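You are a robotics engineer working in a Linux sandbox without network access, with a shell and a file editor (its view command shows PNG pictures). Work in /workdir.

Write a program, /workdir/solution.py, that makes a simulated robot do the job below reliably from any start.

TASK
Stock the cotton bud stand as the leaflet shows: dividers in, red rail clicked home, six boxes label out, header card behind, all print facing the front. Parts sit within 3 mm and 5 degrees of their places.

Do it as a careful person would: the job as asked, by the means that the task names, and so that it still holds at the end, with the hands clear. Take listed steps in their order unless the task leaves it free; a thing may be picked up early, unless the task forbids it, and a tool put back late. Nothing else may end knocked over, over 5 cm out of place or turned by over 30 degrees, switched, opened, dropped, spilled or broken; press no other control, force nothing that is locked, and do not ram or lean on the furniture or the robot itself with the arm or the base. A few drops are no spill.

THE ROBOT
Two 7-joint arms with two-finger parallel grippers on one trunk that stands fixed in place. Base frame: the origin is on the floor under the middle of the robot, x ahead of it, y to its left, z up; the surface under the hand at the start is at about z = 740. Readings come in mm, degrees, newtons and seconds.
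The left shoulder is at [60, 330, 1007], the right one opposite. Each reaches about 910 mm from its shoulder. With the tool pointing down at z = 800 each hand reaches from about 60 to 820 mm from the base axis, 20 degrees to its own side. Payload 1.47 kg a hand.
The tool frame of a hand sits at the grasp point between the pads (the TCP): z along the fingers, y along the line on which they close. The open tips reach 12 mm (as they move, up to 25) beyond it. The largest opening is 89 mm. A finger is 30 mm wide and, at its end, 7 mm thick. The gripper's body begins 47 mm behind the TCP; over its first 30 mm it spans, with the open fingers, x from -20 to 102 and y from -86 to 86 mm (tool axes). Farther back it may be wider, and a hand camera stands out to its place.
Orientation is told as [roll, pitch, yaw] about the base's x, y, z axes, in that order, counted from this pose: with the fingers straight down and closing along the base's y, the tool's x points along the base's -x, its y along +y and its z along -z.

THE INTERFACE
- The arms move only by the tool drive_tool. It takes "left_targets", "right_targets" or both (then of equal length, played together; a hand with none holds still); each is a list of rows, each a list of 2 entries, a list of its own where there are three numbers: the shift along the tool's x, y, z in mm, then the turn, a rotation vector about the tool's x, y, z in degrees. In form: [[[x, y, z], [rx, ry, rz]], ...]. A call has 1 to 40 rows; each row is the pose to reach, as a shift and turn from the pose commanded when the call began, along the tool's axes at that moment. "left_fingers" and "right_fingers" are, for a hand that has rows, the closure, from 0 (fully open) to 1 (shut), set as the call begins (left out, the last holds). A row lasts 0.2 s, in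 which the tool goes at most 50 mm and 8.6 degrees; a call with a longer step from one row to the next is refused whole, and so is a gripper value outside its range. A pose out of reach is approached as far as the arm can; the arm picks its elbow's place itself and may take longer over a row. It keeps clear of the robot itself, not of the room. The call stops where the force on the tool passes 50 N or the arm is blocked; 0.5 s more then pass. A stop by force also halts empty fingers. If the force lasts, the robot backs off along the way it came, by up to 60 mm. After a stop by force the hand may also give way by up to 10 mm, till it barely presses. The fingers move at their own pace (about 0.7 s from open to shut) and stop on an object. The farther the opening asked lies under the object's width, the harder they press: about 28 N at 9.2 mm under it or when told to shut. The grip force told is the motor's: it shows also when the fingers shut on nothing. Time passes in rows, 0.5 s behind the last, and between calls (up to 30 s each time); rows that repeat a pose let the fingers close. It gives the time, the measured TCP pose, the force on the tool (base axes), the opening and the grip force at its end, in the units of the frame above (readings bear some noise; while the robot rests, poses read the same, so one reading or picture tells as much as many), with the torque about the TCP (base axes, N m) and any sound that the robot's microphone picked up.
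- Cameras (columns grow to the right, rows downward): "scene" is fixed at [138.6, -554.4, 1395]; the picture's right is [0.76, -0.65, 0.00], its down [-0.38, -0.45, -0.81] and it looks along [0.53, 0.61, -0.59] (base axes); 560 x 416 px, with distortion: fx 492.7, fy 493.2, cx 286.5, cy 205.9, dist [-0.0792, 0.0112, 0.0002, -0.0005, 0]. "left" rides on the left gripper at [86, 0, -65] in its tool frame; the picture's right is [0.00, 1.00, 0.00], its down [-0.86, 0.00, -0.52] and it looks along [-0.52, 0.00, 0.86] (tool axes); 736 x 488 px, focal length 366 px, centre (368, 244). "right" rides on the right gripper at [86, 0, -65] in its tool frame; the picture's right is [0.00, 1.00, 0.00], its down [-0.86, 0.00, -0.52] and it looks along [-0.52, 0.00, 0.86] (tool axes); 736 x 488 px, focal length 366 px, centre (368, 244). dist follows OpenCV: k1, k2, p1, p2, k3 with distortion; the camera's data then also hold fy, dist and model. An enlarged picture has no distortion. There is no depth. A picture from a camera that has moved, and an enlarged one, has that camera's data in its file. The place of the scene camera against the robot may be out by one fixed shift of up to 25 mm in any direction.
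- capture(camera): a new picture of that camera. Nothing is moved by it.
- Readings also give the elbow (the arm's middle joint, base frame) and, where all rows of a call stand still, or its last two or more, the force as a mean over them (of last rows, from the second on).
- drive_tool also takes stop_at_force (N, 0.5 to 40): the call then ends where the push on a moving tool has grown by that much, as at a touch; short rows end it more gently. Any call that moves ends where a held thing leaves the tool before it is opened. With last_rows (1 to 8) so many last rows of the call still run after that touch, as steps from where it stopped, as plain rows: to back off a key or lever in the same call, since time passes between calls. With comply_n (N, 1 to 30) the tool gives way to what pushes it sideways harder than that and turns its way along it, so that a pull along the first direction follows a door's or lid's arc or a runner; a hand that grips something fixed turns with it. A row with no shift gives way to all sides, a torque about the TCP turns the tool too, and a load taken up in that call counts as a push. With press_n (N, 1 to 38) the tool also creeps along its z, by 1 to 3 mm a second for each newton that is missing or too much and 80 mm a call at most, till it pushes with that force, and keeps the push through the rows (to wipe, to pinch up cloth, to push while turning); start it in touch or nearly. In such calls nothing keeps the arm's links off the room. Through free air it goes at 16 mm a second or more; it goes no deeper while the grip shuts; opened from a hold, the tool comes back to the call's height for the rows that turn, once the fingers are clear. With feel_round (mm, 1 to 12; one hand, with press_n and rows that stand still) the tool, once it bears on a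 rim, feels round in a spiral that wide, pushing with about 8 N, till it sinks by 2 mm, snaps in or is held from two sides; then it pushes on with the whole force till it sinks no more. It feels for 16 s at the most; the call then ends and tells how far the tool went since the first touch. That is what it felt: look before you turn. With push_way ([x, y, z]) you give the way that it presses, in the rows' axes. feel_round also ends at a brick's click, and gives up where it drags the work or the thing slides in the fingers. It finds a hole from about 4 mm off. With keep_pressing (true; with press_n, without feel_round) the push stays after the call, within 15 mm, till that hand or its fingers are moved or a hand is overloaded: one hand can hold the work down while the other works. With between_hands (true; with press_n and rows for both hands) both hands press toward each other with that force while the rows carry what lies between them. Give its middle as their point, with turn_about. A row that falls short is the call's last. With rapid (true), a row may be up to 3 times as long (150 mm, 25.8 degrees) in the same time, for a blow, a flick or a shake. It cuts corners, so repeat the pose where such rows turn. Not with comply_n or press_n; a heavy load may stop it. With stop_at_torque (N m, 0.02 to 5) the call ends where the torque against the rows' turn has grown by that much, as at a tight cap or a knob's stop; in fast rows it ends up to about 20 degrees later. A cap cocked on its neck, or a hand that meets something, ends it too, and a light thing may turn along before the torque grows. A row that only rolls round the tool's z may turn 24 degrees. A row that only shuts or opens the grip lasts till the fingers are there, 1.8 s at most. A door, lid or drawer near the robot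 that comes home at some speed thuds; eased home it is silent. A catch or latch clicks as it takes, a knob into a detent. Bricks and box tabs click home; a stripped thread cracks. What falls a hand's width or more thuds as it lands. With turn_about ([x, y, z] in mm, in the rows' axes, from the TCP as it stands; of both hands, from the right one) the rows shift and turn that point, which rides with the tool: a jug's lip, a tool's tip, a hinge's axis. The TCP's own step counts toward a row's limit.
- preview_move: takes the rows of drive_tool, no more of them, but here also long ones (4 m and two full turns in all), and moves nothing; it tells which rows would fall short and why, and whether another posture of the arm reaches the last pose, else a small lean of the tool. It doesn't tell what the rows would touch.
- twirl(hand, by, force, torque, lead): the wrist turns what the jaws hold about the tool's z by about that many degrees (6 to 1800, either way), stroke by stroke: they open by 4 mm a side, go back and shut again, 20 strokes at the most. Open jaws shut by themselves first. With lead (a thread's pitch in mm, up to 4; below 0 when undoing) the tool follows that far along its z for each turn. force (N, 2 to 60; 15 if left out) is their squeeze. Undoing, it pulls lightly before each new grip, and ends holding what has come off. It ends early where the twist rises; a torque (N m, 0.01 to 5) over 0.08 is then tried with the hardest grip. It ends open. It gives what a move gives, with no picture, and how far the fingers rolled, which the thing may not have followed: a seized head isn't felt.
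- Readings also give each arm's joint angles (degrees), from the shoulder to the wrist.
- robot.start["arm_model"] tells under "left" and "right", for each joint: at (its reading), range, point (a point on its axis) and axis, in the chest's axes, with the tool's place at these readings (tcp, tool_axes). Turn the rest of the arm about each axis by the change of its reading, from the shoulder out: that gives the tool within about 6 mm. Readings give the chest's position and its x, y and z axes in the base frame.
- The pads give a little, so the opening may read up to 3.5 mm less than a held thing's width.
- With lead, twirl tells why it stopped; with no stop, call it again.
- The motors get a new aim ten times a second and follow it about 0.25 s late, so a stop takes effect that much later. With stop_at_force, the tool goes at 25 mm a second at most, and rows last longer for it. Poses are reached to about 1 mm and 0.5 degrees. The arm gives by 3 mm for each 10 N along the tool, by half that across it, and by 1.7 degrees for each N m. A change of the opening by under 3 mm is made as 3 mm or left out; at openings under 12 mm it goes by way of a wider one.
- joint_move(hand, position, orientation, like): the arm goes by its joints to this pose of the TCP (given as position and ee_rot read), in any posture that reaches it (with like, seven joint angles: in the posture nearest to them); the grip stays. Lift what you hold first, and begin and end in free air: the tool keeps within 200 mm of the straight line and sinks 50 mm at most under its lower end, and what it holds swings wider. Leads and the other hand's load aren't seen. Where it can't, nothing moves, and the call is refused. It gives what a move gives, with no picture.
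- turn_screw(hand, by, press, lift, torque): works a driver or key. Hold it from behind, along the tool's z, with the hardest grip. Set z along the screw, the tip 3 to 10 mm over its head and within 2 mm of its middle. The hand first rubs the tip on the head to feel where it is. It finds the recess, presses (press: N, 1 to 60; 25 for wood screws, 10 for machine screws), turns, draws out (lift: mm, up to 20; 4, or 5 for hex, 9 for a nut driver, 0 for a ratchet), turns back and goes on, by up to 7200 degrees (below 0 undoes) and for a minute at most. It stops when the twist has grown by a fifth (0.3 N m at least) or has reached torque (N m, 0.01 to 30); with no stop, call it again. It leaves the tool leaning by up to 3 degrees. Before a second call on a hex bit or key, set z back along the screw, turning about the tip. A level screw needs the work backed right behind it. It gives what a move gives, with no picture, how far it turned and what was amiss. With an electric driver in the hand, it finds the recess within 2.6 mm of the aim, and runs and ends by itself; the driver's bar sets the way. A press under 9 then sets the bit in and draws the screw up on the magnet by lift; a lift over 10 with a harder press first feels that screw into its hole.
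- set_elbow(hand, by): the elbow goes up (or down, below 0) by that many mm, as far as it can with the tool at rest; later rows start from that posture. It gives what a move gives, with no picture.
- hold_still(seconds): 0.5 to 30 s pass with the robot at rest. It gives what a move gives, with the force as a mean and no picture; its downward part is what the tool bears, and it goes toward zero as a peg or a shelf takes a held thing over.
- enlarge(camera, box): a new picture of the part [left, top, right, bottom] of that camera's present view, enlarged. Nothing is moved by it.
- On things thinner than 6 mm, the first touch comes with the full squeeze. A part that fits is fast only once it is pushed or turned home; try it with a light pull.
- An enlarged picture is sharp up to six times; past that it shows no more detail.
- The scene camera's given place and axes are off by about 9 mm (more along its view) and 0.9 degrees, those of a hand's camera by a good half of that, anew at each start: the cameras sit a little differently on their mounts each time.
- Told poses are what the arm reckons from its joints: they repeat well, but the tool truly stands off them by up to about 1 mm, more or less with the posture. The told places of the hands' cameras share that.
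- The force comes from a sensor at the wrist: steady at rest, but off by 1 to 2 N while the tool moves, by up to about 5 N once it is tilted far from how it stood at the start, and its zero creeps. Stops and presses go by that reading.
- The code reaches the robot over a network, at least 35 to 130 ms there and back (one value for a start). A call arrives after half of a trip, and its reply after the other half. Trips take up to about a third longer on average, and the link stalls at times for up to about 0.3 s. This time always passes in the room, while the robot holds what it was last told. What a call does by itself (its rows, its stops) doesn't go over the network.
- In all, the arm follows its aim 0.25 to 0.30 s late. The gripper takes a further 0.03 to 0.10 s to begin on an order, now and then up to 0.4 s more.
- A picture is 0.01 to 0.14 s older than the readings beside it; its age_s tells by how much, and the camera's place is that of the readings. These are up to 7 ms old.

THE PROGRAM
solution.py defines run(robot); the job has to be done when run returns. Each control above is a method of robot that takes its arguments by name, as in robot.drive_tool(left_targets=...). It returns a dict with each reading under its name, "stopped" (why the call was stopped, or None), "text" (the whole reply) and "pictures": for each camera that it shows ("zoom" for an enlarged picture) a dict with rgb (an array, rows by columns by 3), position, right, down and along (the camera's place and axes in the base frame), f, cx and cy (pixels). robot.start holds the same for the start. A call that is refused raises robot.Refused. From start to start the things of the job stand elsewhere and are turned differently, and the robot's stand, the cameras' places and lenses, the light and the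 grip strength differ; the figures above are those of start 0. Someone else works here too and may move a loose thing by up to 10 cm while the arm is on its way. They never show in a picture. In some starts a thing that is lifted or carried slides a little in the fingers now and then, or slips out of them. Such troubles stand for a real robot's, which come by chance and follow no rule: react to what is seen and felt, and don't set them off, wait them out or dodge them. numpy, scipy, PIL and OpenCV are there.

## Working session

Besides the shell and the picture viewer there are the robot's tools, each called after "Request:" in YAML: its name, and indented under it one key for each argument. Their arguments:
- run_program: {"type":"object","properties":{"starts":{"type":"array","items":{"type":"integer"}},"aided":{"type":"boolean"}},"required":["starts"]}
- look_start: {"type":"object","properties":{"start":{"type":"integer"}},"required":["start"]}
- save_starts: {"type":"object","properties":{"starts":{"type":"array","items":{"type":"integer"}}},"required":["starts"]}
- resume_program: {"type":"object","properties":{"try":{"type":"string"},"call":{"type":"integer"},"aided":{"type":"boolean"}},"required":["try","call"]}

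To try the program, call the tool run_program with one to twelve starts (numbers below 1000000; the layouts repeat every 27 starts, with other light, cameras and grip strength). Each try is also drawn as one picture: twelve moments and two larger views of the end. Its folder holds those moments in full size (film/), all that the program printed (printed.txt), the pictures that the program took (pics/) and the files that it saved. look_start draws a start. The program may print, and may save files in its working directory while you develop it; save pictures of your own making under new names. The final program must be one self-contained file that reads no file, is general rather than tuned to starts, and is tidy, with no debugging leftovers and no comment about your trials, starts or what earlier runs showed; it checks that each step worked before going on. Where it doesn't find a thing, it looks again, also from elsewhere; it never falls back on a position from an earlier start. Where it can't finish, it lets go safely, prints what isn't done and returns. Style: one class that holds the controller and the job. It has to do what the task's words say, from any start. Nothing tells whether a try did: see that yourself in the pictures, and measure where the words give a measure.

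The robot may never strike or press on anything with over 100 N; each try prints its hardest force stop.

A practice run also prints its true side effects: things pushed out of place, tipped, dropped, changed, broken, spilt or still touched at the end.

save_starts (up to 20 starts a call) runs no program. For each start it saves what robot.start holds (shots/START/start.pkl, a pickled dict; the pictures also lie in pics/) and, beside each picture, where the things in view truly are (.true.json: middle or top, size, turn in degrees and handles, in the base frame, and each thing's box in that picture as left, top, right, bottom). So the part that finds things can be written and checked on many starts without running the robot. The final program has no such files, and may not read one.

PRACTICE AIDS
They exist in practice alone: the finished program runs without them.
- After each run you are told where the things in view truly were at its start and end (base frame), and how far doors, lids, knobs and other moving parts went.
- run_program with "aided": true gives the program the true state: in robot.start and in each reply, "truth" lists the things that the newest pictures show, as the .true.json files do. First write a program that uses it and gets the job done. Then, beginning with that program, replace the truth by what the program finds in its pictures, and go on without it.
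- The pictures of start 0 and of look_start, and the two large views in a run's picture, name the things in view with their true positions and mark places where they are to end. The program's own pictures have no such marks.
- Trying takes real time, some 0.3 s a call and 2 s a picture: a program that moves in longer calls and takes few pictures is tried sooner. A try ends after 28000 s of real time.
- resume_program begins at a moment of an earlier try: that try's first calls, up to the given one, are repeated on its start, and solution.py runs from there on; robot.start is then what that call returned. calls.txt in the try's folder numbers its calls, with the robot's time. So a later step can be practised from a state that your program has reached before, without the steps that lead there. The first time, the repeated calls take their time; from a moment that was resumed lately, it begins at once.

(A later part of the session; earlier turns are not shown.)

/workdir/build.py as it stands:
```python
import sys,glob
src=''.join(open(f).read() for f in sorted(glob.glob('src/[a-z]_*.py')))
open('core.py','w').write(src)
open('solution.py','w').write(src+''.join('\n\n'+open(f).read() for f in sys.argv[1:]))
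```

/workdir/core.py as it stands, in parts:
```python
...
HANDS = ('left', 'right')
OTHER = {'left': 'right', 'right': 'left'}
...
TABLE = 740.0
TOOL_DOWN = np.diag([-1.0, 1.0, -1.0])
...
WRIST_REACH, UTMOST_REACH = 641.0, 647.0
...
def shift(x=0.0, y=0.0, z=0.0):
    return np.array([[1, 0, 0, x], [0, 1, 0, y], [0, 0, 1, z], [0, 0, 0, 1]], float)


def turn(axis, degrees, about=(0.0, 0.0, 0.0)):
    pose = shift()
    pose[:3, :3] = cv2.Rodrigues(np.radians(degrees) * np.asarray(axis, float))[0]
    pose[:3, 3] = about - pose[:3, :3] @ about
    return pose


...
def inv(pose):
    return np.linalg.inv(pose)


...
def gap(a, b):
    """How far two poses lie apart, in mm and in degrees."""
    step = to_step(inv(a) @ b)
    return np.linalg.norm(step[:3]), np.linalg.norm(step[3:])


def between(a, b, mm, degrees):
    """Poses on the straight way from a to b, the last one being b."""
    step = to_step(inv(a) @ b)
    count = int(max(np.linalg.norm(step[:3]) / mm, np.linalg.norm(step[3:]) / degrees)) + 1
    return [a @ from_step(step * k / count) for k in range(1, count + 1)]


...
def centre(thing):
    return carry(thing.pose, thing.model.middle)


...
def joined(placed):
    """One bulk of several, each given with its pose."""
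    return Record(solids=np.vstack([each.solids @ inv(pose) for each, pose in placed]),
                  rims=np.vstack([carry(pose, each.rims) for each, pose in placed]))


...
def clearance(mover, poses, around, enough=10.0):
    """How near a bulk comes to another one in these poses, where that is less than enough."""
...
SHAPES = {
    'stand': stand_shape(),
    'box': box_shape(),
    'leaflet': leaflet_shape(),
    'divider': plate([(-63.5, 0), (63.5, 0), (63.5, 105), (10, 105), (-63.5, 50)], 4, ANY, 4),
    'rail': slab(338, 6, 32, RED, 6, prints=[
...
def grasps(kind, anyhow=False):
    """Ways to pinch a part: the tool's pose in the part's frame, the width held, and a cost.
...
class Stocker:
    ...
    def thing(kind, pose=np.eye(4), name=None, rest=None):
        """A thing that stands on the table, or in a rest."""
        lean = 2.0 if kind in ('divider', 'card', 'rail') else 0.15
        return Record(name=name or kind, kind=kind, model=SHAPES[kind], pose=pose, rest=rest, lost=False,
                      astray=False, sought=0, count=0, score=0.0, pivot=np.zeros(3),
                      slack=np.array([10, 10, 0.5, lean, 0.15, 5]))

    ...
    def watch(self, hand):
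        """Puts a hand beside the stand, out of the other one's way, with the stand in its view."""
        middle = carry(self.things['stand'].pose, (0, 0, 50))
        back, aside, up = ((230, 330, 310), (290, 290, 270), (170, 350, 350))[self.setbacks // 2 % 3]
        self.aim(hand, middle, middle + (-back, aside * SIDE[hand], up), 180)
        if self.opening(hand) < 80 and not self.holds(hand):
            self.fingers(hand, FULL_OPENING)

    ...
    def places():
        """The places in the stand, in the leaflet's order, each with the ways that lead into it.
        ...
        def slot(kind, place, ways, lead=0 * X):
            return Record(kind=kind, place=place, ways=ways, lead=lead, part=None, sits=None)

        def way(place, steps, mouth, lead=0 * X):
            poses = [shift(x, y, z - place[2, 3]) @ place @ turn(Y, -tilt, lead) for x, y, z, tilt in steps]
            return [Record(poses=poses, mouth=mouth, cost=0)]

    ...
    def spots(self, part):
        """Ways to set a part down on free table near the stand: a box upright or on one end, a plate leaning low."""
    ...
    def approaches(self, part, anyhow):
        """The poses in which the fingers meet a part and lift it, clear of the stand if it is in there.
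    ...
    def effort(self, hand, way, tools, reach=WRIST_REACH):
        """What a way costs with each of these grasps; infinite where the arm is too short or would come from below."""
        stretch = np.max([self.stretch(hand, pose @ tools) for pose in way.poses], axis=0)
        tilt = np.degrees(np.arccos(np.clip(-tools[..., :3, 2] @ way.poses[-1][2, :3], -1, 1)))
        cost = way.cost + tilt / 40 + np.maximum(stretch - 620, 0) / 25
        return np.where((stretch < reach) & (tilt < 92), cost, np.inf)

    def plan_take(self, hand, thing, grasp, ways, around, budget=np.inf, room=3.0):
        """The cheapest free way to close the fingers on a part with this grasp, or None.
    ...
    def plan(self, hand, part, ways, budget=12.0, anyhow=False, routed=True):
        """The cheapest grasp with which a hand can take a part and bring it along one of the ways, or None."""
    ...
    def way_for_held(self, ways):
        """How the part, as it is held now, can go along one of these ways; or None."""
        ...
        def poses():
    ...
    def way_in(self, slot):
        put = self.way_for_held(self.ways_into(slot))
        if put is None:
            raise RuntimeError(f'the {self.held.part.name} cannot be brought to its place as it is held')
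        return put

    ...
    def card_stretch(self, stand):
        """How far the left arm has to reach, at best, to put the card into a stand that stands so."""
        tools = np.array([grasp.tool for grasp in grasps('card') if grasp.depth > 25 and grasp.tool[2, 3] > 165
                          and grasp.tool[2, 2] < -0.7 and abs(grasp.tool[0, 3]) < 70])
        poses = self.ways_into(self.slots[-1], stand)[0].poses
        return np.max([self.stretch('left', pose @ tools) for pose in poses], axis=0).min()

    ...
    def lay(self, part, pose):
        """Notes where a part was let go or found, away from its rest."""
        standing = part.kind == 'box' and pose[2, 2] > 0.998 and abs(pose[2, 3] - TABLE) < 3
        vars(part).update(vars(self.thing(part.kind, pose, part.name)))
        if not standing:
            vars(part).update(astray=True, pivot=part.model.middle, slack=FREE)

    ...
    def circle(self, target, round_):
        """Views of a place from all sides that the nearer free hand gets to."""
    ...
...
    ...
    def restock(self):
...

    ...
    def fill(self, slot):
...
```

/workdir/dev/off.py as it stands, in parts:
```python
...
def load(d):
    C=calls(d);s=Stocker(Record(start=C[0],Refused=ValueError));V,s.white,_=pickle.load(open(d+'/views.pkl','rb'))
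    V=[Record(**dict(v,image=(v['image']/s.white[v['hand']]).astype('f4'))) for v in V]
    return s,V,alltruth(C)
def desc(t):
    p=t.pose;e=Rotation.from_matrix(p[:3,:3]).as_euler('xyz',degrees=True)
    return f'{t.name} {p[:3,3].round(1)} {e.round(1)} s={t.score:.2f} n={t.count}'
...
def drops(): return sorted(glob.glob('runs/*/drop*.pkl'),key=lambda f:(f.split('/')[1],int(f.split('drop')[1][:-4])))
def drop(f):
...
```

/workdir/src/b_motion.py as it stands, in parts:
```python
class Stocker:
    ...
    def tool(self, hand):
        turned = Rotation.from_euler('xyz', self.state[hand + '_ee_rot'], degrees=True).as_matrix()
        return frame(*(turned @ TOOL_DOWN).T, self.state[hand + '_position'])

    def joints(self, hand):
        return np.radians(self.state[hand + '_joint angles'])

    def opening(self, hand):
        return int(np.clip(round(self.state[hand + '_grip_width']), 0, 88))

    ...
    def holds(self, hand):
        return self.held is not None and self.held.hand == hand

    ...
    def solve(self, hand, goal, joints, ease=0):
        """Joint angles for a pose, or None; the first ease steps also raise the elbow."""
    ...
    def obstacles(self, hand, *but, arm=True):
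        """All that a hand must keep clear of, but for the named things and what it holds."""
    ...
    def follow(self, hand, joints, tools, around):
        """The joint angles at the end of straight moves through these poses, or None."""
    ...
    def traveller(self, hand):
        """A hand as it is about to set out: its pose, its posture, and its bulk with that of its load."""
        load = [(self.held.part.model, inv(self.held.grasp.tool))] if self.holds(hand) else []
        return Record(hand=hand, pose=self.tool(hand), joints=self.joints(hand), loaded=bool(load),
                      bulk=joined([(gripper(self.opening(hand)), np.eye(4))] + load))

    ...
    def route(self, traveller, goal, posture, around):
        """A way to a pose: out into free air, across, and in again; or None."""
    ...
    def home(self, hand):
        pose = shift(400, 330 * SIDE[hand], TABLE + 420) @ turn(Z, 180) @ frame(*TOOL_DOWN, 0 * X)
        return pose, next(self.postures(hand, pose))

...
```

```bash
        self.watch(OTHER[hand])
        self.fingers(hand, FULL_OPENING)
        views = []
        for bearing, out in ((-110, 200), (-50, 210), (10, 230), (65, 210), (125, 170), (0, 20)):
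            eye = target + carry(turn(Z, -SIDE[hand] * (bearing + 25 * round_)), (-out, 0, 350 - out / 3))
            with suppress(RuntimeError):
                views.append(self.look(hand, target, eye + 70 * (round_ % 2) * Z, 180))
        if len(views) < 3:
            raise RuntimeError(f'the {hand} camera has too few places to look from')
        return views

    def review(self, views):
        """Follows the things that have moved a little; gives those that no longer show where they were."""
        missed = []
        for thing in self.things.values():
            if thing.lost or thing.kind == 'leaflet' or self.held and self.held.part is thing:
                continue
            seen = moved(thing)
            self.fit([seen], views)
            if seen.count > 200:
                if seen.score < 0.65:
                    seen, = self.refine([thing], views, 20, 9)
                if seen.score > 0.6:
                    thing.pose = seen.pose
                else:
                    missed.append(thing)
        return missed

    def fits_in(self, group):
        """Whether things, as found, stay out of all the others; the stand has slots and so is let be."""
        names = [thing.name for thing in group]
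        others = [other for other in self.things.values() if not other.lost and other.name not in names]
        return all(distance(centre(thing), solids_of(others)) > 0 and clearance(thing.model, [thing.pose], joined(
            [(other.model, other.pose) for other in others if other.kind != 'stand'])) > -4 for thing in group)

    def find_slid(self, thing, views):
        """Looks for a thing, with its rest, standing nearby on the table; tells whether it is there."""
        base = levelled(thing.pose)
        x, y = base[:2, 3]
        if thing.kind == 'box':
            group, yaws = [self.thing('box', name=thing.name)], np.arange(0, 360, 10)
        else:
            group = [moved(each, inv(base)) for each in self.group(thing)]
            yaws = np.degrees(np.arctan2(base[1, 0], base[0, 0])) + np.arange(-30, 31, 3)
        for copies in self.search(group, views, ((x - 150, x + 150), (y - 150, y + 150)), yaws):
            self.note('slid?', *copies)
            if (min(copy.score for copy in copies) > 0.68 and self.fits_in(copies)
                    and self.right_way_round(copies[0], views)[2, 2] > 0):
                for copy in self.seat(copies, views):
                    vars(self.things[copy.name]).update(vars(copy), lost=False, sought=0)
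                return True
        return False

    @staticmethod
    def segments(view):
        """The straight edges in a view, each as the pixels of its ends."""
        red, green, _ = cv2.split(view.image)
        detector = cv2.createLineSegmentDetector(cv2.LSD_REFINE_STD, 0.8, 0.8, 1.2)
        found = [detector.detect(np.clip(channel, 0, 255).astype(np.uint8))[0]
                 for channel in (190 * np.sqrt(view.image.mean(2)), 128 + 80 * (red - green))]
        ends = np.vstack([each for each in found if each is not None]).reshape(-1, 2, 2) + 0.125
        return ends[np.linalg.norm(ends[:, 1] - ends[:, 0], axis=1) > 16]

    @staticmethod
    def crossings(views, segments):
        """The stretches of line over the table that a segment of one view and one of another would share."""
        eyes = [view.camera[:3, 3] for view in views]
        rays = [np.dstack([(ends - view.centre) / view.f, np.ones((len(ends), 2))]) @ view.camera[:3, :3].T
                for view, ends in zip(views, segments)]
        planes, found = [unit(np.cross(ray[:, 0], ray[:, 1])) for ray in rays], []
        for i, j in combinations(range(len(views)), 2):
            a, b = np.nonzero(np.abs(planes[i] @ planes[j].T) < 0.94)
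            along, ends = unit(np.cross(planes[i][a], planes[j][b]))[:, None], []
            for own, other, ray, plane in ((i, j, rays[i][a], planes[j][b]), (j, i, rays[j][b], planes[i][a])):
                depth = (plane @ (eyes[other] - eyes[own]))[:, None] / ((ray * plane[:, None]).sum(2) + 1e-9)
                ends.append(eyes[own] + ray * depth[..., None])
            spans = np.sort(((ends - ends[0][:, :1]) * along).sum(3), axis=2)
            shared = np.column_stack([spans[..., 0].max(0), spans[..., 1].min(0)])
            lines = ends[0][:, :1] + shared[..., None] * along
            found.append(lines[(np.diff(shared)[:, 0] > np.maximum(14, 0.3 * np.ptp(spans, axis=(0, 2))))
                               & (np.abs(lines - (600, 0, TABLE + 116)) < (420, 750, 115)).all((1, 2))])
        return np.vstack(found)

    def strokes(self, views):
        """The straight edges in space that three views or more agree on and no known thing explains."""
        segments = [self.segments(view) for view in views]
        lines = self.crossings(views, segments)
        nearest, agreement = np.zeros((2, len(lines), len(views)))
        for (k, ends), first in product(enumerate(segments), range(0, len(lines), 1000)):
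            some, along = slice(first, first + 1000), ends[:, 1] - ends[:, 0]
            pixels = np.float32(self.project(views[k], lines[some])[0].transpose(1, 0, 2))
            u, v = (pixels @ np.float32(axis.T) - np.float32((ends[:, 0] * axis).sum(1))
                    for axis in (unit(along), unit(along[:, ::-1] * (-1, 1))))
            overlap = np.minimum(u.max(0), np.linalg.norm(along, axis=1)) - np.maximum(u.min(0), 0)
            match = np.clip(2 * overlap / (np.abs(u[0] - u[1]) + 1), 0, 1) / (1 + (v ** 2).sum(0) ** 2 / 9)
            nearest[some, k], agreement[some, k] = match.argmax(1), match.max(1)
        worth = (agreement.sum(1) - 2) * np.linalg.norm(lines[:, 1] - lines[:, 0], axis=1) ** 0.25
        solids, used, chosen = self.screens([]), set(), []
        for i in np.argsort(-worth)[:(agreement.sum(1) > 2.6).sum()]:
            own = {(k, nearest[i, k]) for k in np.nonzero(agreement[i] > 0.45)[0]} - used
            if len(own) > 2:
                used |= own
                if np.median(distance(np.linspace(*lines[i], 7), solids)) > 2.2:
                    chosen.append(i)
        return lines[chosen]

    @staticmethod
    def angles(lines):
        """For each two lines at an angle: a frame where they pass, and their angle, gap and extents from there."""
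        frames, measures = [], []
        for (p, p_end), (q, q_end) in product(lines, lines):
            a, b = unit(p_end - p), unit(q_end - q)
            if abs(a @ b) < 0.87:
                normal = unit(np.cross(a, b))
                s, t, apart = np.linalg.solve(np.column_stack([a, -b, normal]), q - p)
                frames.append(frame(a, np.cross(normal, a), normal, p + s * a + apart / 2 * normal))
                measures.append((np.degrees(np.arccos(a @ b)), apart, s, t, (p_end - p) @ a - s, (q_end - q) @ b - t))
        return np.reshape(frames, (-1, 4, 4)), np.reshape(measures, (-1, 6))

    def guesses(self, model, lines):
        """The poses in which two edges of a shape cover two of these lines, those first that cover more."""
        frames, measures = self.angles(np.vstack([model.lines, model.lines[:, ::-1]]))
        poses = [frames[:0]]
        for seen, measure in zip(*self.angles(lines[:110])):
            spare = measures - measure
            poses.append(seen @ inv(frames[(np.abs(spare[:, :2]) < (4, 2.5)).all(1) & (spare[:, 2:] > -7).all(1)]))
        poses = np.concatenate(poses)
        poses = poses[(poses[:, 2, :3] @ model.corners.T).min(1) + poses[:, 2, 3] > TABLE - 4]
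        if not len(poses):
            return poses
        rounded = np.c_[poses[:, :3] @ (*model.middle, 1) / 4, poses[:, :3, :2].reshape(-1, 6) * 12].round()
        poses = poses[np.unique(rounded, axis=0, return_index=True)[1]]
        seen, own = (np.vstack([np.linspace(a, b, int(np.linalg.norm(b - a) / step) + 2) for a, b in each])
                     for each, step in ((lines, 5), (model.lines, 12)))
        misses = KDTree(seen).query([carry(pose, own) for pose in poses], distance_upper_bound=4)[0]
        return poses[np.argsort(-np.clip(4.5 - misses, 0, 2).sum(1))]

    def find_fallen(self, thing, views):
        """Looks for a thing that may lie or lean anyhow; tells whether it is there."""
        model, solids, rated, found = thing.model, self.screens([]), [], []
        core = model.middle + 0.85 * (model.rims[::3] - model.middle)
        free = (pose for pose in self.guesses(model, self.strokes(views))
                if distance(carry(pose, core), solids).min() > -8)
        for pose in islice(free, 250):
            guess = moved(thing, pose=pose, pivot=model.middle, slack=FREE)
            rated.append((self.scan([guess], views, shift(*centre(guess)), np.zeros((1, 2)), [0], 0, solids), guess))
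        for _, guess in sorted(rated, key=lambda each: -each[0][0][0]):
            if len(found) < 12 and all(max(gap(guess.pose, other.pose)) > 6 for other in found):
                self.fit([guess], views, (6, 4, 3))
                guess.pose = self.right_way_round(guess, views, 0.1)
                self.fit([guess], views, (4, 3, 2, 2))
                found.append(guess)
        for guess in sorted(found, key=lambda guess: -guess.score * guess.count / (guess.count + 100)):
            self.note('fallen?', guess)
            if guess.score > 0.64 and guess.count > 150 and self.fits_in([guess]):
                self.lay(thing, guess.pose)
                return True
        return False

    def locate(self, thing, views):
        """Finds a lost thing in the views: in its place after all, slid along the table, or fallen."""
        for slot in self.slots:
            if slot.part is thing and self.admit(slot, views):
                return True
        standing = thing.kind == 'box' or not thing.astray
        found = standing and self.find_slid(thing, views) or thing.kind != 'stand' and self.find_fallen(thing, views)
        for slot in self.slots:
            if found and slot.part is thing:
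                slot.part = None
        return found

    def find_again(self, thing):
        """Looks for a lost thing, each time elsewhere, and for what else has changed around it."""
        around = ((0, 0), (0, 0), (-170, 0), (-40, 190), (-40, -190))[thing.sought % 5]
        views = self.circle(np.r_[centre(thing)[:2] + around, TABLE + 40], thing.sought)
        thing.sought += 1
        self.review(views)
        if not self.locate(thing, views):
            raise RuntimeError(f'the {thing.name} is not to be found')
        for other in self.review(views):
            other.lost = True
            if not self.locate(other, views):
                other.lost = False

    # ---- Changing the hold ----

    def meeting(self, grasp):
        """Where both hands can hold the held part, the other one with this grasp: each one's pose and posture."""
        giver, part = self.held.hand, self.held.part
        grips = {giver: self.held.grasp, OTHER[giver]: grasp}
        left, right = (grips[hand].tool for hand in HANDS)
        facing = Rotation.align_vectors([(0, -1, -0.8), (0, 1, -0.8), Y], [
            unit(left[:3, 2]), unit(right[:3, 2]), (left - right)[:3, 3] / 200 + 1e-3])[0].as_matrix()
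        around = self.obstacles(giver, arm=False)
        for pitch, yaw, ahead in product((-30, 0, -60, 30, -85), (0, 25, -25), (480, 400, 560)):
            pose = (shift(ahead, 0, TABLE + 340) @ turn(Z, yaw) @ turn(Y, pitch) @ frame(*facing.T, 0 * X)
                    @ shift(*-(left + right)[:3, 3] / 2))
            tools = {hand: [pose @ grips[hand].tool @ shift(z=-back) for back in (0, 90)] for hand in HANDS}
            if clearance(part.model, [pose], around, 30) < 30:
                continue
            first = self.posture_for(giver, tools[giver], around)
            if first is None:
                continue
            beside = joined([(around, np.eye(4)), (self.limb(giver, first, grips[giver].width), np.eye(4))])
            second = self.posture_for(OTHER[giver], tools[OTHER[giver]][::-1], beside)
            if second is not None:
                return (tools[giver][0], first), (tools[OTHER[giver]][1], second)
        return None

    def handovers(self, slot):
        """Grasps for the free hand beside the holding one: first those that serve the slot, then those that
        leave the part's top free."""
        held, taker = self.held, OTHER[self.held.hand]
        giver = joined([(gripper(held.grasp.width + 14), held.grasp.tool)])
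        around, ways = self.obstacles(taker, held.part.name, arm=False), self.ways_into(slot)
        options = sorted((grasp for grasp in grasps(slot.kind, True) if grasp.width == held.part.model.thickness
                          and grasp.depth > 12), key=lambda grasp: grasp.cost)
        for direct, grasp in product((True, False), options):
            if direct:
                put = self.plan_put(taker, slot.kind, grasp, ways, around)
                wanted = put and self.posture_for(taker, put.tools, around) is not None
            else:
                wanted = grasp.tool[2, 2] > 0.2
            entry = between(grasp.tool @ shift(z=-90), grasp.tool, 15, 5)
            if wanted and clearance(gripper(grasp.width + 20), entry, giver, 18) >= 18:
                yield grasp

    def hand_over(self, slot):
        """Passes the held plate to the other hand."""
        giver, part, taker = self.held.hand, self.held.part, OTHER[self.held.hand]
        for grasp in islice(self.handovers(slot), 40):
            meeting = self.meeting(grasp)
            if meeting:
                break
        else:
            raise RuntimeError(f'the {part.name} cannot be handed over')
        self.note('hand over', to_step(self.held.grasp.tool), to_step(grasp.tool))
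        self.travel(taker, *self.home(taker))
        self.fingers(taker, grasp.width + 20)
        self.travel(giver, *meeting[0])
        self.travel(taker, *meeting[1])
        self.settle()
        self.regard([self.picture(giver), self.picture(taker)])
        held, tool = self.held, part.pose @ grasp.tool
        if gap(self.tool(taker), tool @ shift(z=-90))[1] > 30:
            raise RuntimeError(f'the {part.name} is held another way round')
        take = Record(tools=[tool @ shift(z=-90), tool], opening=grasp.width + 20, way=Record(lean=0))
        self.move(taker, take.tools[0], pace=6, touch=6)
        self.pinch(taker, part, grasp, take)
        self.let_go(held, held.grasp.width + 14)
        self.watch(giver)
E
cat > src/h_job.py <<'E'

    # ---- The job ----

    def sits(self, slot, views):
        """The pose in the stand of a slot's part if the views show it in its place, print to the front; or None."""
        part, place, foot = slot.part, self.things['stand'].pose @ slot.place, 12 * Z
        slack = (2, 2, 2, 1, 1, 1) if part.kind == 'box' else (2, 0.3, 2, 1, 1, 0.2)
        seen, = self.refine([moved(part, pose=place, pivot=foot, slack=np.array(slack))], views, 1.5, 2,
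                            place @ shift(*foot) @ turn(Y, 90))
        self.note('check', seen, to_step(inv(place) @ seen.pose), self.printed(seen, views))
        mm, degrees = gap(place @ shift(*part.model.middle), self.right_way_round(seen, views) @ shift(*part.model.middle))
        return slot.place @ inv(place) @ seen.pose if seen.score > 0.55 and mm < 3.4 and degrees < 4 else None

    def admit(self, slot, views):
        """Makes a slot's part one with the stand if the views show it in its place; tells whether they do."""
        slot.sits = self.sits(slot, views)
        slot.part.lost = slot.sits is None
        if slot.part.lost:
            self.things[slot.part.name] = slot.part
        else:
            self.things.pop(slot.part.name, None)
        self.restock()
        return not slot.part.lost

    def restock(self):
        self.things['stand'].model = stocked([(slot.part.model, slot.sits) for slot in self.slots if slot.sits is not None])

    def fetch(self, slot):
        """Picks up a part for a slot, or does what has to come first; a part that went astray goes first."""
        parts = [thing for thing in self.things.values() if thing.kind == slot.kind]
        for some in [[part] for part in parts if part.astray] + [[part for part in parts if not part.astray]]:
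            plan = self.choose(some, self.ways_into(slot))
            if plan:
                return self.lift(plan)
            for part in sorted(some, key=lambda part: centre(part)[0]):
                if part.rest == 'card rest' and part.kind == 'divider' and self.things['card'].pose[2, 2] > 0.99:
                    return self.slide_card()
                ways = self.spots(part) if part.kind == 'box' else [Record(poses=[shift(z=120) @ part.pose], cost=0)]
                plan = self.choose([part], ways, 25, anyhow=True)
                if plan:
                    self.lift(plan)
                    return self.set_down(plan.put) if part.kind == 'box' else None
        raise RuntimeError(f'no {slot.kind} can be brought to its place')

    def fill(self, slot):
        """Gets a part into a slot, changing the hold on it till one serves."""
        if self.held:
            self.watch(OTHER[self.held.hand])
        elif slot is self.slots[3] and self.setbacks < 3:
            self.draw_stand()
        for _ in range(7):
            if not self.held:
                self.fetch(slot)
            elif self.way_for_held(self.ways_into(slot)):
                return self.insert(slot)
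            elif slot.kind == 'box':
                self.set_down()
            else:
                self.hand_over(slot)
        raise RuntimeError(f'no hold on a {slot.kind} serves')

    def inspect(self):
        """Looks the stocked stand over from both sides; tells whether all that shows still sits in its place."""
        for hand in HANDS:
            self.watch(hand)
        views = self.sight_stand('left')
        for slot in self.slots[2:]:
            slot.sits = None
            self.restock()
            self.admit(slot, views)
        return all(slot.sits is not None for slot in self.slots)

    def advance(self):
        """Does the next step of the job; tells whether the job is done."""
        if not self.surveyed:
            self.take_stock()
            return False
        for slot in self.slots:
            if slot.part and slot.sits is None:
                slot.part.lost = True
        for thing in list(self.things.values()):
            if thing.lost:
                self.find_again(thing)
        for slot in self.slots:
            if slot.sits is None:
                self.fill(slot)
                return False
        return self.inspect()

    def give_up(self):
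        """Sets down what is held, takes the hands clear, and tells what is not done."""
        if self.held:
            with suppress(RuntimeError, self.robot.Refused):
                self.set_down()
        if self.held:
            with suppress(RuntimeError, self.robot.Refused):
                self.drive(self.held.hand, shift(z=-500) @ self.aimed[self.held.hand], pace=5, touch=4)
                self.let_go(self.held, min(self.held.grasp.width + 14, 88))
        for hand in HANDS:
            with suppress(RuntimeError, self.robot.Refused):
                self.travel(hand, *self.home(hand))
        print('Not done:', ', '.join(slot.kind for slot in self.slots if slot.sits is None) or 'the last look')

    def work(self):
        """Does step after step, and tries again after a setback, but not without end."""
        for _ in range(50):
            try:
                if self.setbacks:
                    self.back_off()
                if self.advance():
                    print('The stand is stocked.')
                    return
                self.setbacks = 0
            except (RuntimeError, self.robot.Refused) as trouble:
                print(f'Setback: {trouble}.')
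                self.setbacks += 1
                if self.setbacks > 7:
                    break
        self.give_up()

    def note(self, *things):
        pass


def run(robot):
    Stocker(robot).work()
E
python - <<'E'
s=open('dev/try1.py').read()
s=s.replace("def advance(s, setbacks):","def advance(s):").replace("advance(setbacks)","advance()")
open('dev/try1.py','w').write(s)
s=open('dev/off.py').read()
s=s.replace("    for t in s.things.values(): t.model=SHAPES[t.kind]\n    for sl","    for t in s.things.values(): t.model=SHAPES[t.kind];t.sought=0\n    for sl")
open('dev/off.py','w').write(s)
E
python build.py; cat dev/planall.py dev/world.py; cat > t3.py <<'E'
from dev.off import *
NAMES={'box':'new bud box','divider':'lane divider','rail':'price rail','card':'header card'}
known={};last=None
for i in map(int,sys.argv[1:]):
    f=drops()[i];s,V,p,T=drop(f);t0=time.time()
    if f.split('/')[1]!=last: known={};last=f.split('/')[1]
    s.things.update(known);s.lay(p,p.pose);p.lost=True;log=[];s.note=lambda *a:log.append(a)
    m1=[t.name for t in s.review(V)]
    ok=s.locate(p,V);best=log[-1][1] if ok else None
    e=min([np.linalg.norm(centre(p)-t['centre']) for t in T if t['name']==NAMES[p.kind]]+[999])
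    print(i,log[-1][0] if log else '',desc(best) if ok else ('NOT FOUND',[round(a[1].score,2) for a in log]),'err',round(e,1),'print',round(s.printed(p,V),1),m1,end=' ')
    if ok:
        known[p.name]=p
        for o in s.review(V):
            o.lost=True;r=s.locate(o,V);print('|',o.name,r,desc(log[-1][1]) if r else '',end=' ');o.lost=False
        known.update({k:t for k,t in s.things.items()})
    print(f't {time.time()-t0:.0f}',flush=True)
E
export OMP_NUM_THREADS=1 OPENBLAS_NUM_THREADS=1; (python t3.py 0 1 2 3 4 5 6 7 8 9 10 11 12 13 14 > o1 2>&1 & python t3.py 15 16 17 18 19 20 21 22 23 24 25 26 > o2 2>&1; wait); cat o1 o2 | cut -c1-260
```

```text
from dev.world import *
import sys
for n in map(int,sys.argv[1:]):
    s=world(n);t0=time.time();out=[];stand=s.things['stand']
    try:
      for i,slot in enumerate(s.slots):
        if i==3:
            k=0;around=joined([(t.model,t.pose) for t in s.things.values() if t is not stand])
            if s.card_stretch(stand.pose)>=WRIST_REACH-7:
                while s.card_stretch(stand.pose)>WRIST_REACH-14 and clearance(SHAPES['stand'],[stand.pose],around)>6 and k<10.6: stand.pose=stand.pose@turn(Z,.5,208*X);k+=.5
                out.append(f'DRAW {k} {s.card_stretch(stand.pose):.0f}')
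        parts=[t for t in s.things.values() if t.kind==slot.kind]
        p=s.choose(parts,s.ways_into(slot))
        if p is None and slot.kind=='divider':
            card=s.things['card'];rest=s.things['card rest'].pose
            card.pose=rest@shift(10,20,6.8)@turn(Y,-14.5)@shift(100);p=s.choose(parts,s.ways_into(slot))
        while p is None and slot.kind=='box' and len(out)<16:
            part=min(parts,key=lambda p:centre(p)[0]);q=s.choose([part],s.spots(part),16,True)
            if q is None: break
            s.lay(part,q.put.way.poses[-1]);out.append(f'STAGE {q.hand[0]} {part.pose[:2,3].round()} l{q.take.way.lean} c{q.cost:.1f}');p=s.choose(parts,s.ways_into(slot))
        if p is None: out.append('NONE');break
        out.append(tilt(p));slot.part=s.things.pop(p.part.name);slot.sits=slot.place;s.restock()
    finally: print(n,round(time.time()-t0),' | '.join(out),flush=True)
from dev.off import *
from lay import truth
def world(n):
    s=Stocker(Record(start=pickle.load(open(f'shots/{n}/start.pkl','rb')),Refused=ValueError))
    T=truth(n);P=lambda t:shift(*t['centre'][:2],TABLE)@turn(Z,t['yaw'])
    if n==14: T.append(dict(name='lane divider',centre=[703,557],yaw=26))
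    def add(name,kind,pose): s.things[name]=s.thing(kind,pose,name,{"divider 1":"card rest","divider 2":"divider rest","card":"card rest","rail":"rail rest"}.get(name))
    k=0
    for t in T:
        if t['name']=='cotton bud stand': add('stand','stand',P(t));add('leaflet','leaflet',shift(t['centre'][0]+225,t['centre'][1]+40,TABLE)@turn(Z,-90))
        if t['name']=='new bud box': k+=1;add(f'box {k}','box',P(t))
        if t['name']=='price rail': add('rail','rail',P(t)@shift(z=5));add('rail rest','rail rest',P(t))
        if t['name']=='header card': add('card','card',P(t)@shift(z=6));add('card rest','card rest',P(t)@shift(y=-20.5))
        if t['name']=='lane divider':
            if t['centre'][1]>0: add('divider 1','divider',P(t)@shift(z=6))
            else: add('divider 2','divider',P(t)@shift(z=6));add('divider rest','divider rest',P(t))
    L=s.things['leaflet'];B=joined([(t.model,t.pose) for t in s.things.values() if t is not L])
    for dx,dy in sorted(product(range(0,60,10),range(-120,100,10)),key=lambda d:np.hypot(*d)):
        if clearance(L.model,[shift(dx,dy)@L.pose],B,20)>15: L.pose=shift(dx,dy)@L.pose;break
    l=s.things['card rest'].pose[1,3]+140;r=s.things['divider rest'].pose[1,3]-70
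    s.fences=[block((280,1200),(l,1200),(TABLE,TABLE+140)),block((280,1200),(-1200,r),(TABLE,TABLE+110))]
    return s
def tilt(p): 
    g=p.grasp.tool;return f"{p.hand[0]}{p.part.name.split()[-1][:2]} c{p.cost:.1f} t{np.degrees(np.arctan2(g[0,2],-g[2,2])):.0f} d{p.grasp.depth} l{np.degrees(np.arcsin(p.put.way.poses[-1][2,1])):.0f}"
0 fallen? box 2 [689.1 139.  857.3] [ -0.7 -75.5 -85.3] s=0.82 n=1260 err 0.8 print 6.4 [] t 11
1 fallen? ('NOT FOUND', [np.float64(0.86), np.float64(0.61), np.float64(0.54), np.float64(0.46), np.float64(0.36), np.float64(0.29), np.float64(0.27), np.float64(0.26), np.float64(0.26), np.float64(0.23), np.float64(0.21), np.float64(0.2), np.float64(0.33), np
2 fallen? box 5 [509.1 -54.6 776.4] [  90.2    0.1 -102.5] s=0.83 n=794 err 1.4 print -0.1 ['box 5', 'rail rest', 'box 1'] | box 5 True box 5 [509.1 -54.6 776.4] [  90.2    0.1 -102.5] s=0.83 n=794 | rail rest False  | box 1 False  t 29
3 fallen? ('NOT FOUND', [np.float64(0.27), np.float64(0.26), np.float64(0.26), np.float64(0.26), np.float64(0.25), np.float64(0.25), np.float64(0.24), np.float64(0.24), np.float64(0.24), np.float64(0.21), np.float64(0.2), np.float64(0.16), np.float64(0.22), np
4 fallen? box 3 [693.3  10.8 865. ] [-15.9 -89.9 -28.8] s=0.74 n=1588 err 0.9 print 7.8 ['box 3', 'box 6'] | box 3 True box 3 [693.3  10.8 865. ] [-15.9 -89.9 -28.8] s=0.74 n=1588 | box 6 False  t 28
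5 fallen? box 4 [ 542.6 -128.   765.5] [  -0.    27.5 -172.4] s=0.88 n=1359 err 1.0 print 5.6 ['box 4', 'box 1', 'box 6'] | box 4 True box 4 [ 542.6 -128.   765.5] [  -0.    27.5 -172.4] s=0.88 n=1359 | box 1 False  | box 6 False  t 32
6 fallen? right divider [ 510.8 -264.3  741.4] [-89.8  -0.   -2.2] s=0.91 n=949 err 1.8 print 0.0 [] t 6
7 fallen? left divider [635.6 209.8 752.8] [ 89.1 -10.7   5.1] s=0.88 n=966 err 2.4 print 0.0 [] t 5
8 fallen? rail [615.6  95.1 748.7] [ 77.9  -0.2 -74.6] s=0.77 n=986 err 3.2 print 0.0 ['rail rest', 'rail'] | rail rest True rail rest [593.6 101.4 757.9] [167.2  -0.1 -74.5] s=0.77 n=386 | rail False  t 20
9 fallen? box 1 [578.1 231.5 752.3] [-17.5  -6.4 -95.2] s=0.90 n=1549 err 0.6 print 9.0 ['box 1', 'rail rest', 'rail'] | box 1 True box 1 [578.1 231.5 752.3] [-17.5  -6.4 -95.2] s=0.90 n=1549 | rail rest False  | rail False  t 32
10 fallen? box 2 [811.2 316.4 761. ] [-90.3  -0.2  -3.6] s=0.92 n=1123 err 0.7 print 5.7 ['box 2', 'rail rest', 'rail'] | box 2 True box 2 [811.2 316.4 761. ] [-90.3  -0.2  -3.6] s=0.92 n=1123 | rail rest False  | rail False  t 33
11 slid? box 4 [ 645.1 -181.   740.2] [  0.    0.  -74.8] s=0.84 n=1491 err 63.0 print -6.0 ['rail'] | rail False  t 11
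12 fallen? box 6 [661.1 212.7 789.7] [  -0.   -36.9 -163.1] s=0.85 n=1537 err 1.0 print 7.7 ['box 6', 'rail rest', 'rail'] | box 6 True box 6 [661.1 212.7 789.7] [  -0.   -36.9 -163.1] s=0.85 n=1537 | rail rest False  | rail False  t 34
13 slid? box 5 [525.9 -44.8 740.2] [ -0.    0.  -17.5] s=0.95 n=1374 err 124.9 print -6.0 ['box 5', 'rail rest', 'rail'] | rail rest False  | rail False  t 17
14 slid? box 3 [ 731.  -179.2  740. ] [ -0.1   0.  -78.7] s=0.86 n=1358 err 60.0 print -5.1 ['box 3', 'rail'] | rail False  t 11
15 fallen? right divider [612.5 -19.2 759.4] [-90.5   2.1 165.6] s=0.89 n=805 err 2.6 print 0.0 [] t 6
16 fallen? left divider [670.5 228.4 818.1] [87.7 -0.  16.7] s=0.91 n=948 err 1.8 print 0.0 ['box 1', 'card', 'left divider'] | box 1 False  | card False  | left divider True left divider [670.5 228.4 818.1] [87.7 -0.  16.7] s=0.91 n=948 t 27
17 fallen? rail [594.3 -40.1 763.3] [ 92.9  -0.5 -93.6] s=0.81 n=975 err 0.6 print 0.0 ['rail'] | rail True rail [594.3 -40.1 763.3] [ 92.9  -0.5 -93.6] s=0.81 n=975 t 14
18 slid? box 6 [ 570.1 -330.5  740.5] [ -0.1  -0.  -90.2] s=0.87 n=1374 err 72.3 print -5.7 ['box 6'] t 6
19 fallen? box 2 [448.7 160.3 761.9] [ 90.2   0.1 -84.9] s=0.87 n=1286 err 0.7 print 1.2 ['box 2'] | box 2 True box 2 [448.7 160.3 761.9] [ 90.2   0.1 -84.9] s=0.87 n=1286 t 18
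20 slid? box 3 [ 704.3 -264.   740.4] [ 0.1 -0.   8.2] s=0.87 n=1354 err 98.6 print -8.8 ['box 3'] t 5
21 fallen? box 4 [ 497.8 -238.9  749.9] [-10.4  -6.  133.1] s=0.88 n=1579 err 1.4 print 8.4 ['box 4'] | box 4 True box 4 [ 497.8 -238.9  749.9] [-10.4  -6.  133.1] s=0.88 n=1579 t 19
22 slid? box 3 [672.7 365.9 740.4] [ -0.2  -0.  -82. ] s=0.84 n=1181 err 1.3 print 6.9 [] t 4
23 fallen? box 1 [421.3 281.6 775.8] [ 100.4   -0.1 -112.9] s=0.85 n=821 err 1.6 print -0.7 ['box 1'] | box 1 True box 1 [421.3 281.6 775.8] [ 100.4   -0.1 -112.9] s=0.85 n=821 t 17
24 fallen? ('NOT FOUND', [np.float64(0.78), np.float64(0.67), np.float64(0.38), np.float64(0.36), np.float64(0.35), np.float64(0.32), np.float64(0.31), np.float64(0.3), np.float64(0.28), np.float64(0.28), np.float64(0.25), np.float64(0.24), np.float64(0.31), n
25 fallen? ('NOT FOUND', [np.float64(0.82), np.float64(0.67), np.float64(0.6), np.float64(0.31), np.float64(0.31), np.float64(0.31), np.float64(0.31), np.float64(0.29), np.float64(0.29), np.float64(0.26), np.float64(0.22), np.float64(0.18), np.float64(0.36), n
26 fallen? card [647.5 144.8 850.6] [124.9   0.  -81.8] s=0.70 n=506 err 1.6 print 0.0 ['stand', 'box 2', 'box 5'] | stand False  | box 2 True box 2 [ 746.1 -190.3  761.5] [  89.6   -0.2 -100.2] s=0.86 n=711 | box 5 False  t 28
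```

```bash
cd /workdir; python - <<'E'
from dev.sub import *
between('g',"    def find_again(","    # ---- Changing the hold",'''    def sort_out(self, thing, views):
        """Finds a lost thing and what it may have knocked about; tells whether the thing itself is found."""
        doubtful = [other for other in self.review(views) if other.kind != 'stand']
        for other in doubtful:
            other.lost = True
        found = self.locate(thing, views)
        for other in doubtful:
            other.lost = False
        for other in self.review(views):
            other.lost = True
            self.locate(other, views)
            other.lost = False
        return found

    def find_again(self, thing):
        """Looks for a lost thing, each time from or at another place."""
        around = ((0, 0), (0, 0), (-170, 0), (-40, 190), (-40, -190))[thing.sought % 5]
        views = self.circle(np.r_[centre(thing)[:2] + around, TABLE + 40], thing.sought)
        thing.sought += 1
        if not self.sort_out(thing, views):
            raise RuntimeError(f'the {thing.name} is not to be found')

''')
E
python build.py; cat > t3.py <<'E'
from dev.off import *
NAMES={'box':'new bud box','divider':'lane divider','rail':'price rail','card':'header card'}
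known={};last=None
for i in map(int,sys.argv[1:]):
    f=drops()[i];s,V,p,T=drop(f);t0=time.time()
    if f.split('/')[1]!=last: known={};last=f.split('/')[1]
    s.things.update({k:t for k,t in known.items() if k!=p.name});s.lay(p,p.pose);p.lost=True;log=[];s.note=lambda *a:log.append(a)
    loc=s.locate
    def locate(t,V):
        del log[:];r=loc(t,V)
        if r: known[t.name]=t
        print('|',(log[-1][0]+desc(log[-1][1])) if r else (t.name,'NOT FOUND',max([round(float(a[1].score),2) for a in log]+[0])),end=' ');return r
    s.locate=locate;print(i,end=' ');ok=s.sort_out(p,V)
    e=min([np.linalg.norm(centre(p)-t['centre']) for t in T if t['name']==NAMES[p.kind]]+[999])
    print(f'err {e:.1f} t {time.time()-t0:.0f}',flush=True)
E
export OMP_NUM_THREADS=1 OPENBLAS_NUM_THREADS=1; (python t3.py 0 1 2 3 4 5 6 7 8 9 10 11 12 13 14 > o1 2>&1 & python t3.py 15 16 17 18 19 20 21 22 23 24 25 26 > o2 2>&1; wait); cat o1 o2 | sed 's/  */ /g' | cut -c1-250
```

```text
0 | fallen?box 2 [689.1 139. 857.3] [ -0.7 -75.5 -85.3] s=0.82 n=1260 err 0.8 t 10
1 | fallen?box 1 [445.3 305.3 762. ] [-90.2 -0. -10.7] s=0.78 n=1202 err 1.1 t 7
2 | fallen?box 5 [509.1 -54.6 776.4] [ 90.2 0.1 -102.5] s=0.83 n=794 err 1.8 t 10
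3 | fallen?box 6 [587.1 277.8 762.2] [-90.4 0.1 18.1] s=0.85 n=1200 err 1.2 t 10
4 | fallen?box 3 [693.3 10.8 865. ] [-15.9 -89.9 -28.8] s=0.74 n=1588 err 0.9 t 11
5 | fallen?box 4 [ 542.6 -128. 765.5] [ -0. 27.5 -172.4] s=0.88 n=1359 err 1.0 t 9
6 | fallen?right divider [ 510.8 -264.3 741.4] [-89.8 -0. -2.2] s=0.91 n=949 err 1.8 t 5
7 | fallen?left divider [635.6 209.8 752.8] [ 89.1 -10.7 5.1] s=0.88 n=966 err 2.4 t 5
8 | fallen?rail [615.6 95.1 748.7] [ 77.9 -0.2 -74.6] s=0.76 n=977 err 2.7 t 6
9 | fallen?box 1 [578.1 231.5 752.3] [-17.5 -6.4 -95.2] s=0.90 n=1555 err 0.6 t 10
10 | fallen?box 2 [811.2 316.4 761. ] [-90.3 -0.2 -3.6] s=0.92 n=1123 err 0.7 t 10
11 | slid?box 4 [ 645.1 -181. 740.2] [ 0. 0. -74.8] s=0.84 n=1491 err 0.3 t 5
12 | fallen?box 6 [661.1 212.7 789.7] [ -0. -36.9 -163.1] s=0.85 n=1537 err 0.9 t 11
13 | slid?box 5 [525.9 -44.8 740.2] [ -0. 0. -17.5] s=0.95 n=1374 err 0.8 t 4
14 | slid?box 3 [ 731. -179.2 740. ] [ -0.1 0. -78.7] s=0.86 n=1358 err 0.2 t 4
15 | fallen?right divider [612.5 -19.2 759.4] [-90.5 2.1 165.6] s=0.89 n=805 err 2.6 t 5
16 | fallen?left divider [670.5 228.4 818.1] [87.7 -0. 16.7] s=0.91 n=948 err 1.8 t 5
17 | fallen?rail [594.3 -40.1 763.3] [ 92.9 -0.5 -93.6] s=0.81 n=971 err 0.6 t 6
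18 | slid?box 6 [ 570.1 -330.5 740.5] [ -0.1 -0. -90.2] s=0.87 n=1374 err 0.8 t 5
19 | fallen?box 2 [448.7 160.3 761.9] [ 90.2 0.1 -84.9] s=0.87 n=1286 err 0.7 t 8
20 | slid?box 3 [ 704.3 -264. 740.4] [ 0.1 -0. 8.2] s=0.87 n=1354 err 0.6 t 4
21 | fallen?box 4 [ 497.8 -238.9 749.9] [-10.4 -6. 133.1] s=0.88 n=1579 err 1.4 t 8
22 | slid?box 3 [672.7 365.9 740.4] [ -0.2 -0. -82. ] s=0.84 n=1181 err 1.4 t 4
23 | fallen?box 1 [421.3 281.6 775.8] [ 100.4 -0.1 -112.9] s=0.85 n=821 err 1.6 t 8
24 | fallen?box 2 [ 736.1 -186.8 762.3] [ 91.1 0. -100.7] s=0.84 n=1147 err 1.5 t 9
25 | fallen?box 5 [ 569.8 -155.3 761.8] [-90.6 -0.3 -92.7] s=0.87 n=1210 err 1.7 t 10
26 | fallen?card [647.5 144.8 850.6] [124.9 0. -81.8] s=0.70 n=506 err 1.6 t 6
```

```bash
cd /workdir; cat > dev/mock.py <<'E'
"""planning-only stand-in: hands jump, parts go where planned"""
from dev.off import *
def put_hand(s,hand,pose,joints,width):
    s.state=dict(s.state);s.state[hand+'_position']=pose[:3,3].tolist();s.state[hand+'_ee_rot']=Rotation.from_matrix(pose[:3,:3]@TOOL_DOWN).as_euler('xyz',degrees=True).tolist()
    s.state[hand+'_joint angles']=np.degrees(joints).tolist();s.state[hand+'_grip_width']=width;s.aimed[hand]=pose
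    if s.holds(hand): s.held.part.pose=pose@inv(s.held.grasp.tool)
def g2s(g): return f'w{g.width}d{g.depth:.0f}@{g.tool[:3,3].round().astype(int).tolist()}z{g.tool[:3,2].round(1).tolist()}'.replace(' ','')
def mock(s):
    out=[]
    for h in HANDS: put_hand(s,h,*s.home(h),88)
    def go(hand,goal,posture):
        around=s.obstacles(hand);r=s.route(s.traveller(hand),goal,posture,around)
        if r is None:
            r=s.route(s.traveller(hand),*s.home(hand),around)
            if r is None: raise RuntimeError('no route home')
            put_hand(s,hand,*s.home(hand),s.opening(hand));r=s.route(s.traveller(hand),goal,posture,around);out.append('(via home)')
            if r is None: raise RuntimeError('no route')
        put_hand(s,hand,goal,posture,s.opening(hand))
    def lift(plan):
        h=plan.hand;s.watch(OTHER[h]);s.state[h+'_grip_width']=plan.take.opening;go(h,plan.take.tools[0],plan.take.posture)
        s.held=Record(hand=h,part=plan.part,grasp=plan.grasp);plan.part.rest=None
        put_hand(s,h,plan.take.tools[-1],s.follow(h,plan.take.posture,plan.take.tools,s.obstacles(h,arm=False)),plan.grasp.width);out.append(f'take {h[0]} {plan.part.name} {g2s(plan.grasp)} c{plan.cost:.1f}')
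    def set_down(put=None):
        h,part=s.held.hand,s.held.part;put=(put and s.way_for_held([put.way])) or s.way_for_held(s.spots(part))
        if put is None: raise RuntimeError('no spot')
        go(h,put.tools[0],put.posture);s.held=None;s.lay(part,put.way.poses[-1]);out.append(f'down {part.pose[:3,3].round()} up{part.pose[2,:3].round(1)}');put_hand(s,h,*s.home(h),88)
    def insert(slot):
        put=s.way_in(slot);h=s.held.hand;go(h,put.tools[0],put.posture);out.append('IN '+h[0]);slot.part=s.things.pop(s.held.part.name);slot.sits=slot.place;s.held=None;s.restock();put_hand(s,h,*s.home(h),88)
    def pinch(h,part,grasp,take):
        s.held=Record(hand=h,part=part,grasp=grasp);put_hand(s,h,take.tools[1],s.solve(h,take.tools[1],s.joints(h)),grasp.width);out.append(f'over {h[0]} {g2s(grasp)}')
    def let_go(held,o):
        p=s.tool(held.hand)@shift(z=-held.grasp.depth-14);put_hand(s,held.hand,p,s.solve(held.hand,p,s.joints(held.hand)),o)
    def fingers(h,o): s.state[h+'_grip_width']=o
    def slide_card(): s.things['card'].pose=s.things['card rest'].pose@shift(10,20,6.8)@turn(Y,-14.5)@shift(100);out.append('slide')
    def draw_stand():
        stand=s.things['stand'];first=stand.pose;around=joined([(t.model,t.pose) for t in s.things.values() if t is not stand])
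        if s.card_stretch(stand.pose)>=WRIST_REACH-11:
            while s.card_stretch(stand.pose)>WRIST_REACH-16 and clearance(SHAPES['stand'],[stand.pose],around)>6 and gap(stand.pose,first)[0]<38: stand.pose=stand.pose@turn(Z,.5,208*X)
            out.append(f'DRAW {gap(stand.pose,first)[0]:.0f} {s.card_stretch(stand.pose):.0f}')
    no=lambda *a,**k:None
    vars(s).update(travel=go,lift=lift,set_down=set_down,insert=insert,pinch=pinch,let_go=let_go,fingers=fingers,settle=no,regard=no,picture=no,move=no,slide_card=slide_card,draw_stand=draw_stand)
    return out
E
cat > t4.py <<'E'
from dev.mock import *
for i in map(int,sys.argv[1:]):
    f=drops()[i];s,V,p,T=drop(f)
    try: p.pose=pickle.load(open(f'/tmp/pose{i}.pkl','rb'));s.lay(p,p.pose)
    except FileNotFoundError:
        s.lay(p,p.pose);p.lost=True;s.sort_out(p,V);pickle.dump(p.pose,open(f'/tmp/pose{i}.pkl','wb'))
    s.slots=[Record(**dict(vars(a),part=b.part,sits=b.sits)) for a,b in zip(s.places(),s.slots)]
    s.things={k:t for k,t in s.things.items() if t is p or t.kind!='box' or p.kind!='box'}
    out=mock(s);t0=time.time();slot=next(sl for sl in s.slots if sl.kind==p.kind and sl.sits is None);s.setbacks=3
    try: s.fill(slot)
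    except RuntimeError as e: out.append(f'FAIL {e}')
    print(i,f't{time.time()-t0:.0f}',' | '.join(out),flush=True)
E
export OMP_NUM_THREADS=1 OPENBLAS_NUM_THREADS=1; (timeout 550 python t4.py 6 7 8 15 16 17 26 0 1 2 3 > o1 2>&1 & timeout 550 python t4.py 4 5 9 10 12 19 21 23 24 25 > o2 2>&1; wait); cat o1 o2 | sed 's/  */ /g' | cut -c1-400
```

```text
6 t4 slide | take l left divider w4d34@[-29,0,64]z[0.5,0.0,-0.9] c3.0 | IN l
7 t0 FAIL no divider can be brought to its place
8 t32 take l rail w32d6@[0,22,16]z[-0.0,-1.0,0.0] c5.8 | over r w6d15@[84,0,42]z[0.0,0.0,-1.0] | IN r
15 t57 take r right divider w77d4@[-34,-15,32]z[0.0,1.0,-0.0] c9.3 | over l w4d34@[14,0,96]z[0.5,0.0,-0.9] | (via home) | IN l
16 t0 take l left divider w4d26@[-35,0,70]z[0.6,0.0,-0.8] c5.6 | IN l
17 t1 take r rail w32d15@[28,12,16]z[-0.0,-1.0,0.0] c3.9 | over l w6d15@[-28,0,42]z[0.0,0.0,-1.0] | IN l
26 t2 FAIL no card can be brought to its place
0 t1 take l box 2 w43d42@[1,0,58]z[-0.3,0.0,-1.0] c4.1 | IN l
1 t15 FAIL no box can be brought to its place
2 t31 FAIL no box can be brought to its place
3 t12 FAIL no box can be brought to its place
4 t29 FAIL no box can be brought to its place
5 t1 take r box 4 w43d42@[5,0,58]z[-0.3,0.0,-1.0] c2.6 | IN r
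9 t0 take l box 1 w43d42@[-4,0,59]z[0.4,0.0,-0.9] c4.1 | IN l
10 t5 FAIL no box can be brought to its place
12 t0 take l box 6 w43d42@[-4,0,59]z[0.4,0.0,-0.9] c4.1 | IN l
19 t13 FAIL no box can be brought to its place
21 t0 take r box 4 w43d42@[1,0,58]z[-0.3,0.0,-1.0] c2.8 | IN r
23 t1 take l box 1 w43d42@[0,0,57]z[0.0,0.0,-1.0] c0.8 | IN l
24 t9 FAIL no box can be brought to its place
25 t11 FAIL no box can be brought to its place
```

```bash
cd /workdir; export OMP_NUM_THREADS=1 OPENBLAS_NUM_THREADS=1; cat > t.py <<'E'
from dev.mock import *
from collections import Counter
for k in ('box','divider','rail','card'):
    t0=time.time();G=grasps(k,True);print(k,Counter(g.width for g in G),round(time.time()-t0,1))
for i in (19,23,7,26):
    f=drops()[i];s,V,p,T=drop(f);p.pose=pickle.load(open(f'/tmp/pose{i}.pkl','rb'));s.lay(p,p.pose);print(i,desc(p),p.astray,s.things[p.name] is p)
    for h in HANDS:
        G=grasps(p.kind,True);A=s.approaches(p,True);around=s.obstacles(h,p.name,arm=False)
        e=s.effort(h,A[0],np.array([g.tool for g in G]));ok=[g for g,c in zip(G,e) if c<20]
        tk=[g for g in ok if s.plan_take(h,p,g,A,around)]
        print('  ',h,len(ok),len(tk),Counter((g.width,g.depth) for g in tk).most_common(5))
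E
python t.py
```

```text
box Counter({76: 8040, 43: 8000}) 1.1
divider Counter({4: 7860, 74: 108, 70: 92, 77: 80, 75: 66, 79: 60, 71: 60, 67: 56, 76: 40, 66: 24, 68: 16, 78: 12, 69: 10, 72: 8, 80: 8, 63: 4, 73: 4, 64: 2}) 0.7
rail Counter({6: 5504, 32: 5352}) 0.7
card Counter({4: 8328}) 0.7
19 box 2 [448.7 160.3 761.9] [ 90.2   0.1 -84.9] s=0.00 n=0 True True
   left 10218 1891 [((76, 12), 342), ((76, 10), 339), ((76, 15), 338), ((76, 18), 322), ((76, 26), 277)]
   right 6982 1546 [((76, 15), 271), ((76, 12), 270), ((76, 10), 269), ((76, 18), 263), ((76, 26), 238)]
23 box 1 [672.8 366.2 740.8] [ -0.2   0.  -82. ] s=0.00 n=0 False True
   left 7758 460 [((43, 10), 134), ((43, 12), 131), ((43, 15), 112), ((43, 18), 83)]
   right 0 0 []
7 left divider [635.6 209.8 752.8] [ 89.1 -10.7   5.1] s=0.00 n=0 True True
   left 954 0 []
   right 872 0 []
26 card [647.5 144.8 850.6] [124.9   0.  -81.8] s=0.00 n=0 True True
   left 1342 0 []
   right 780 0 []
```

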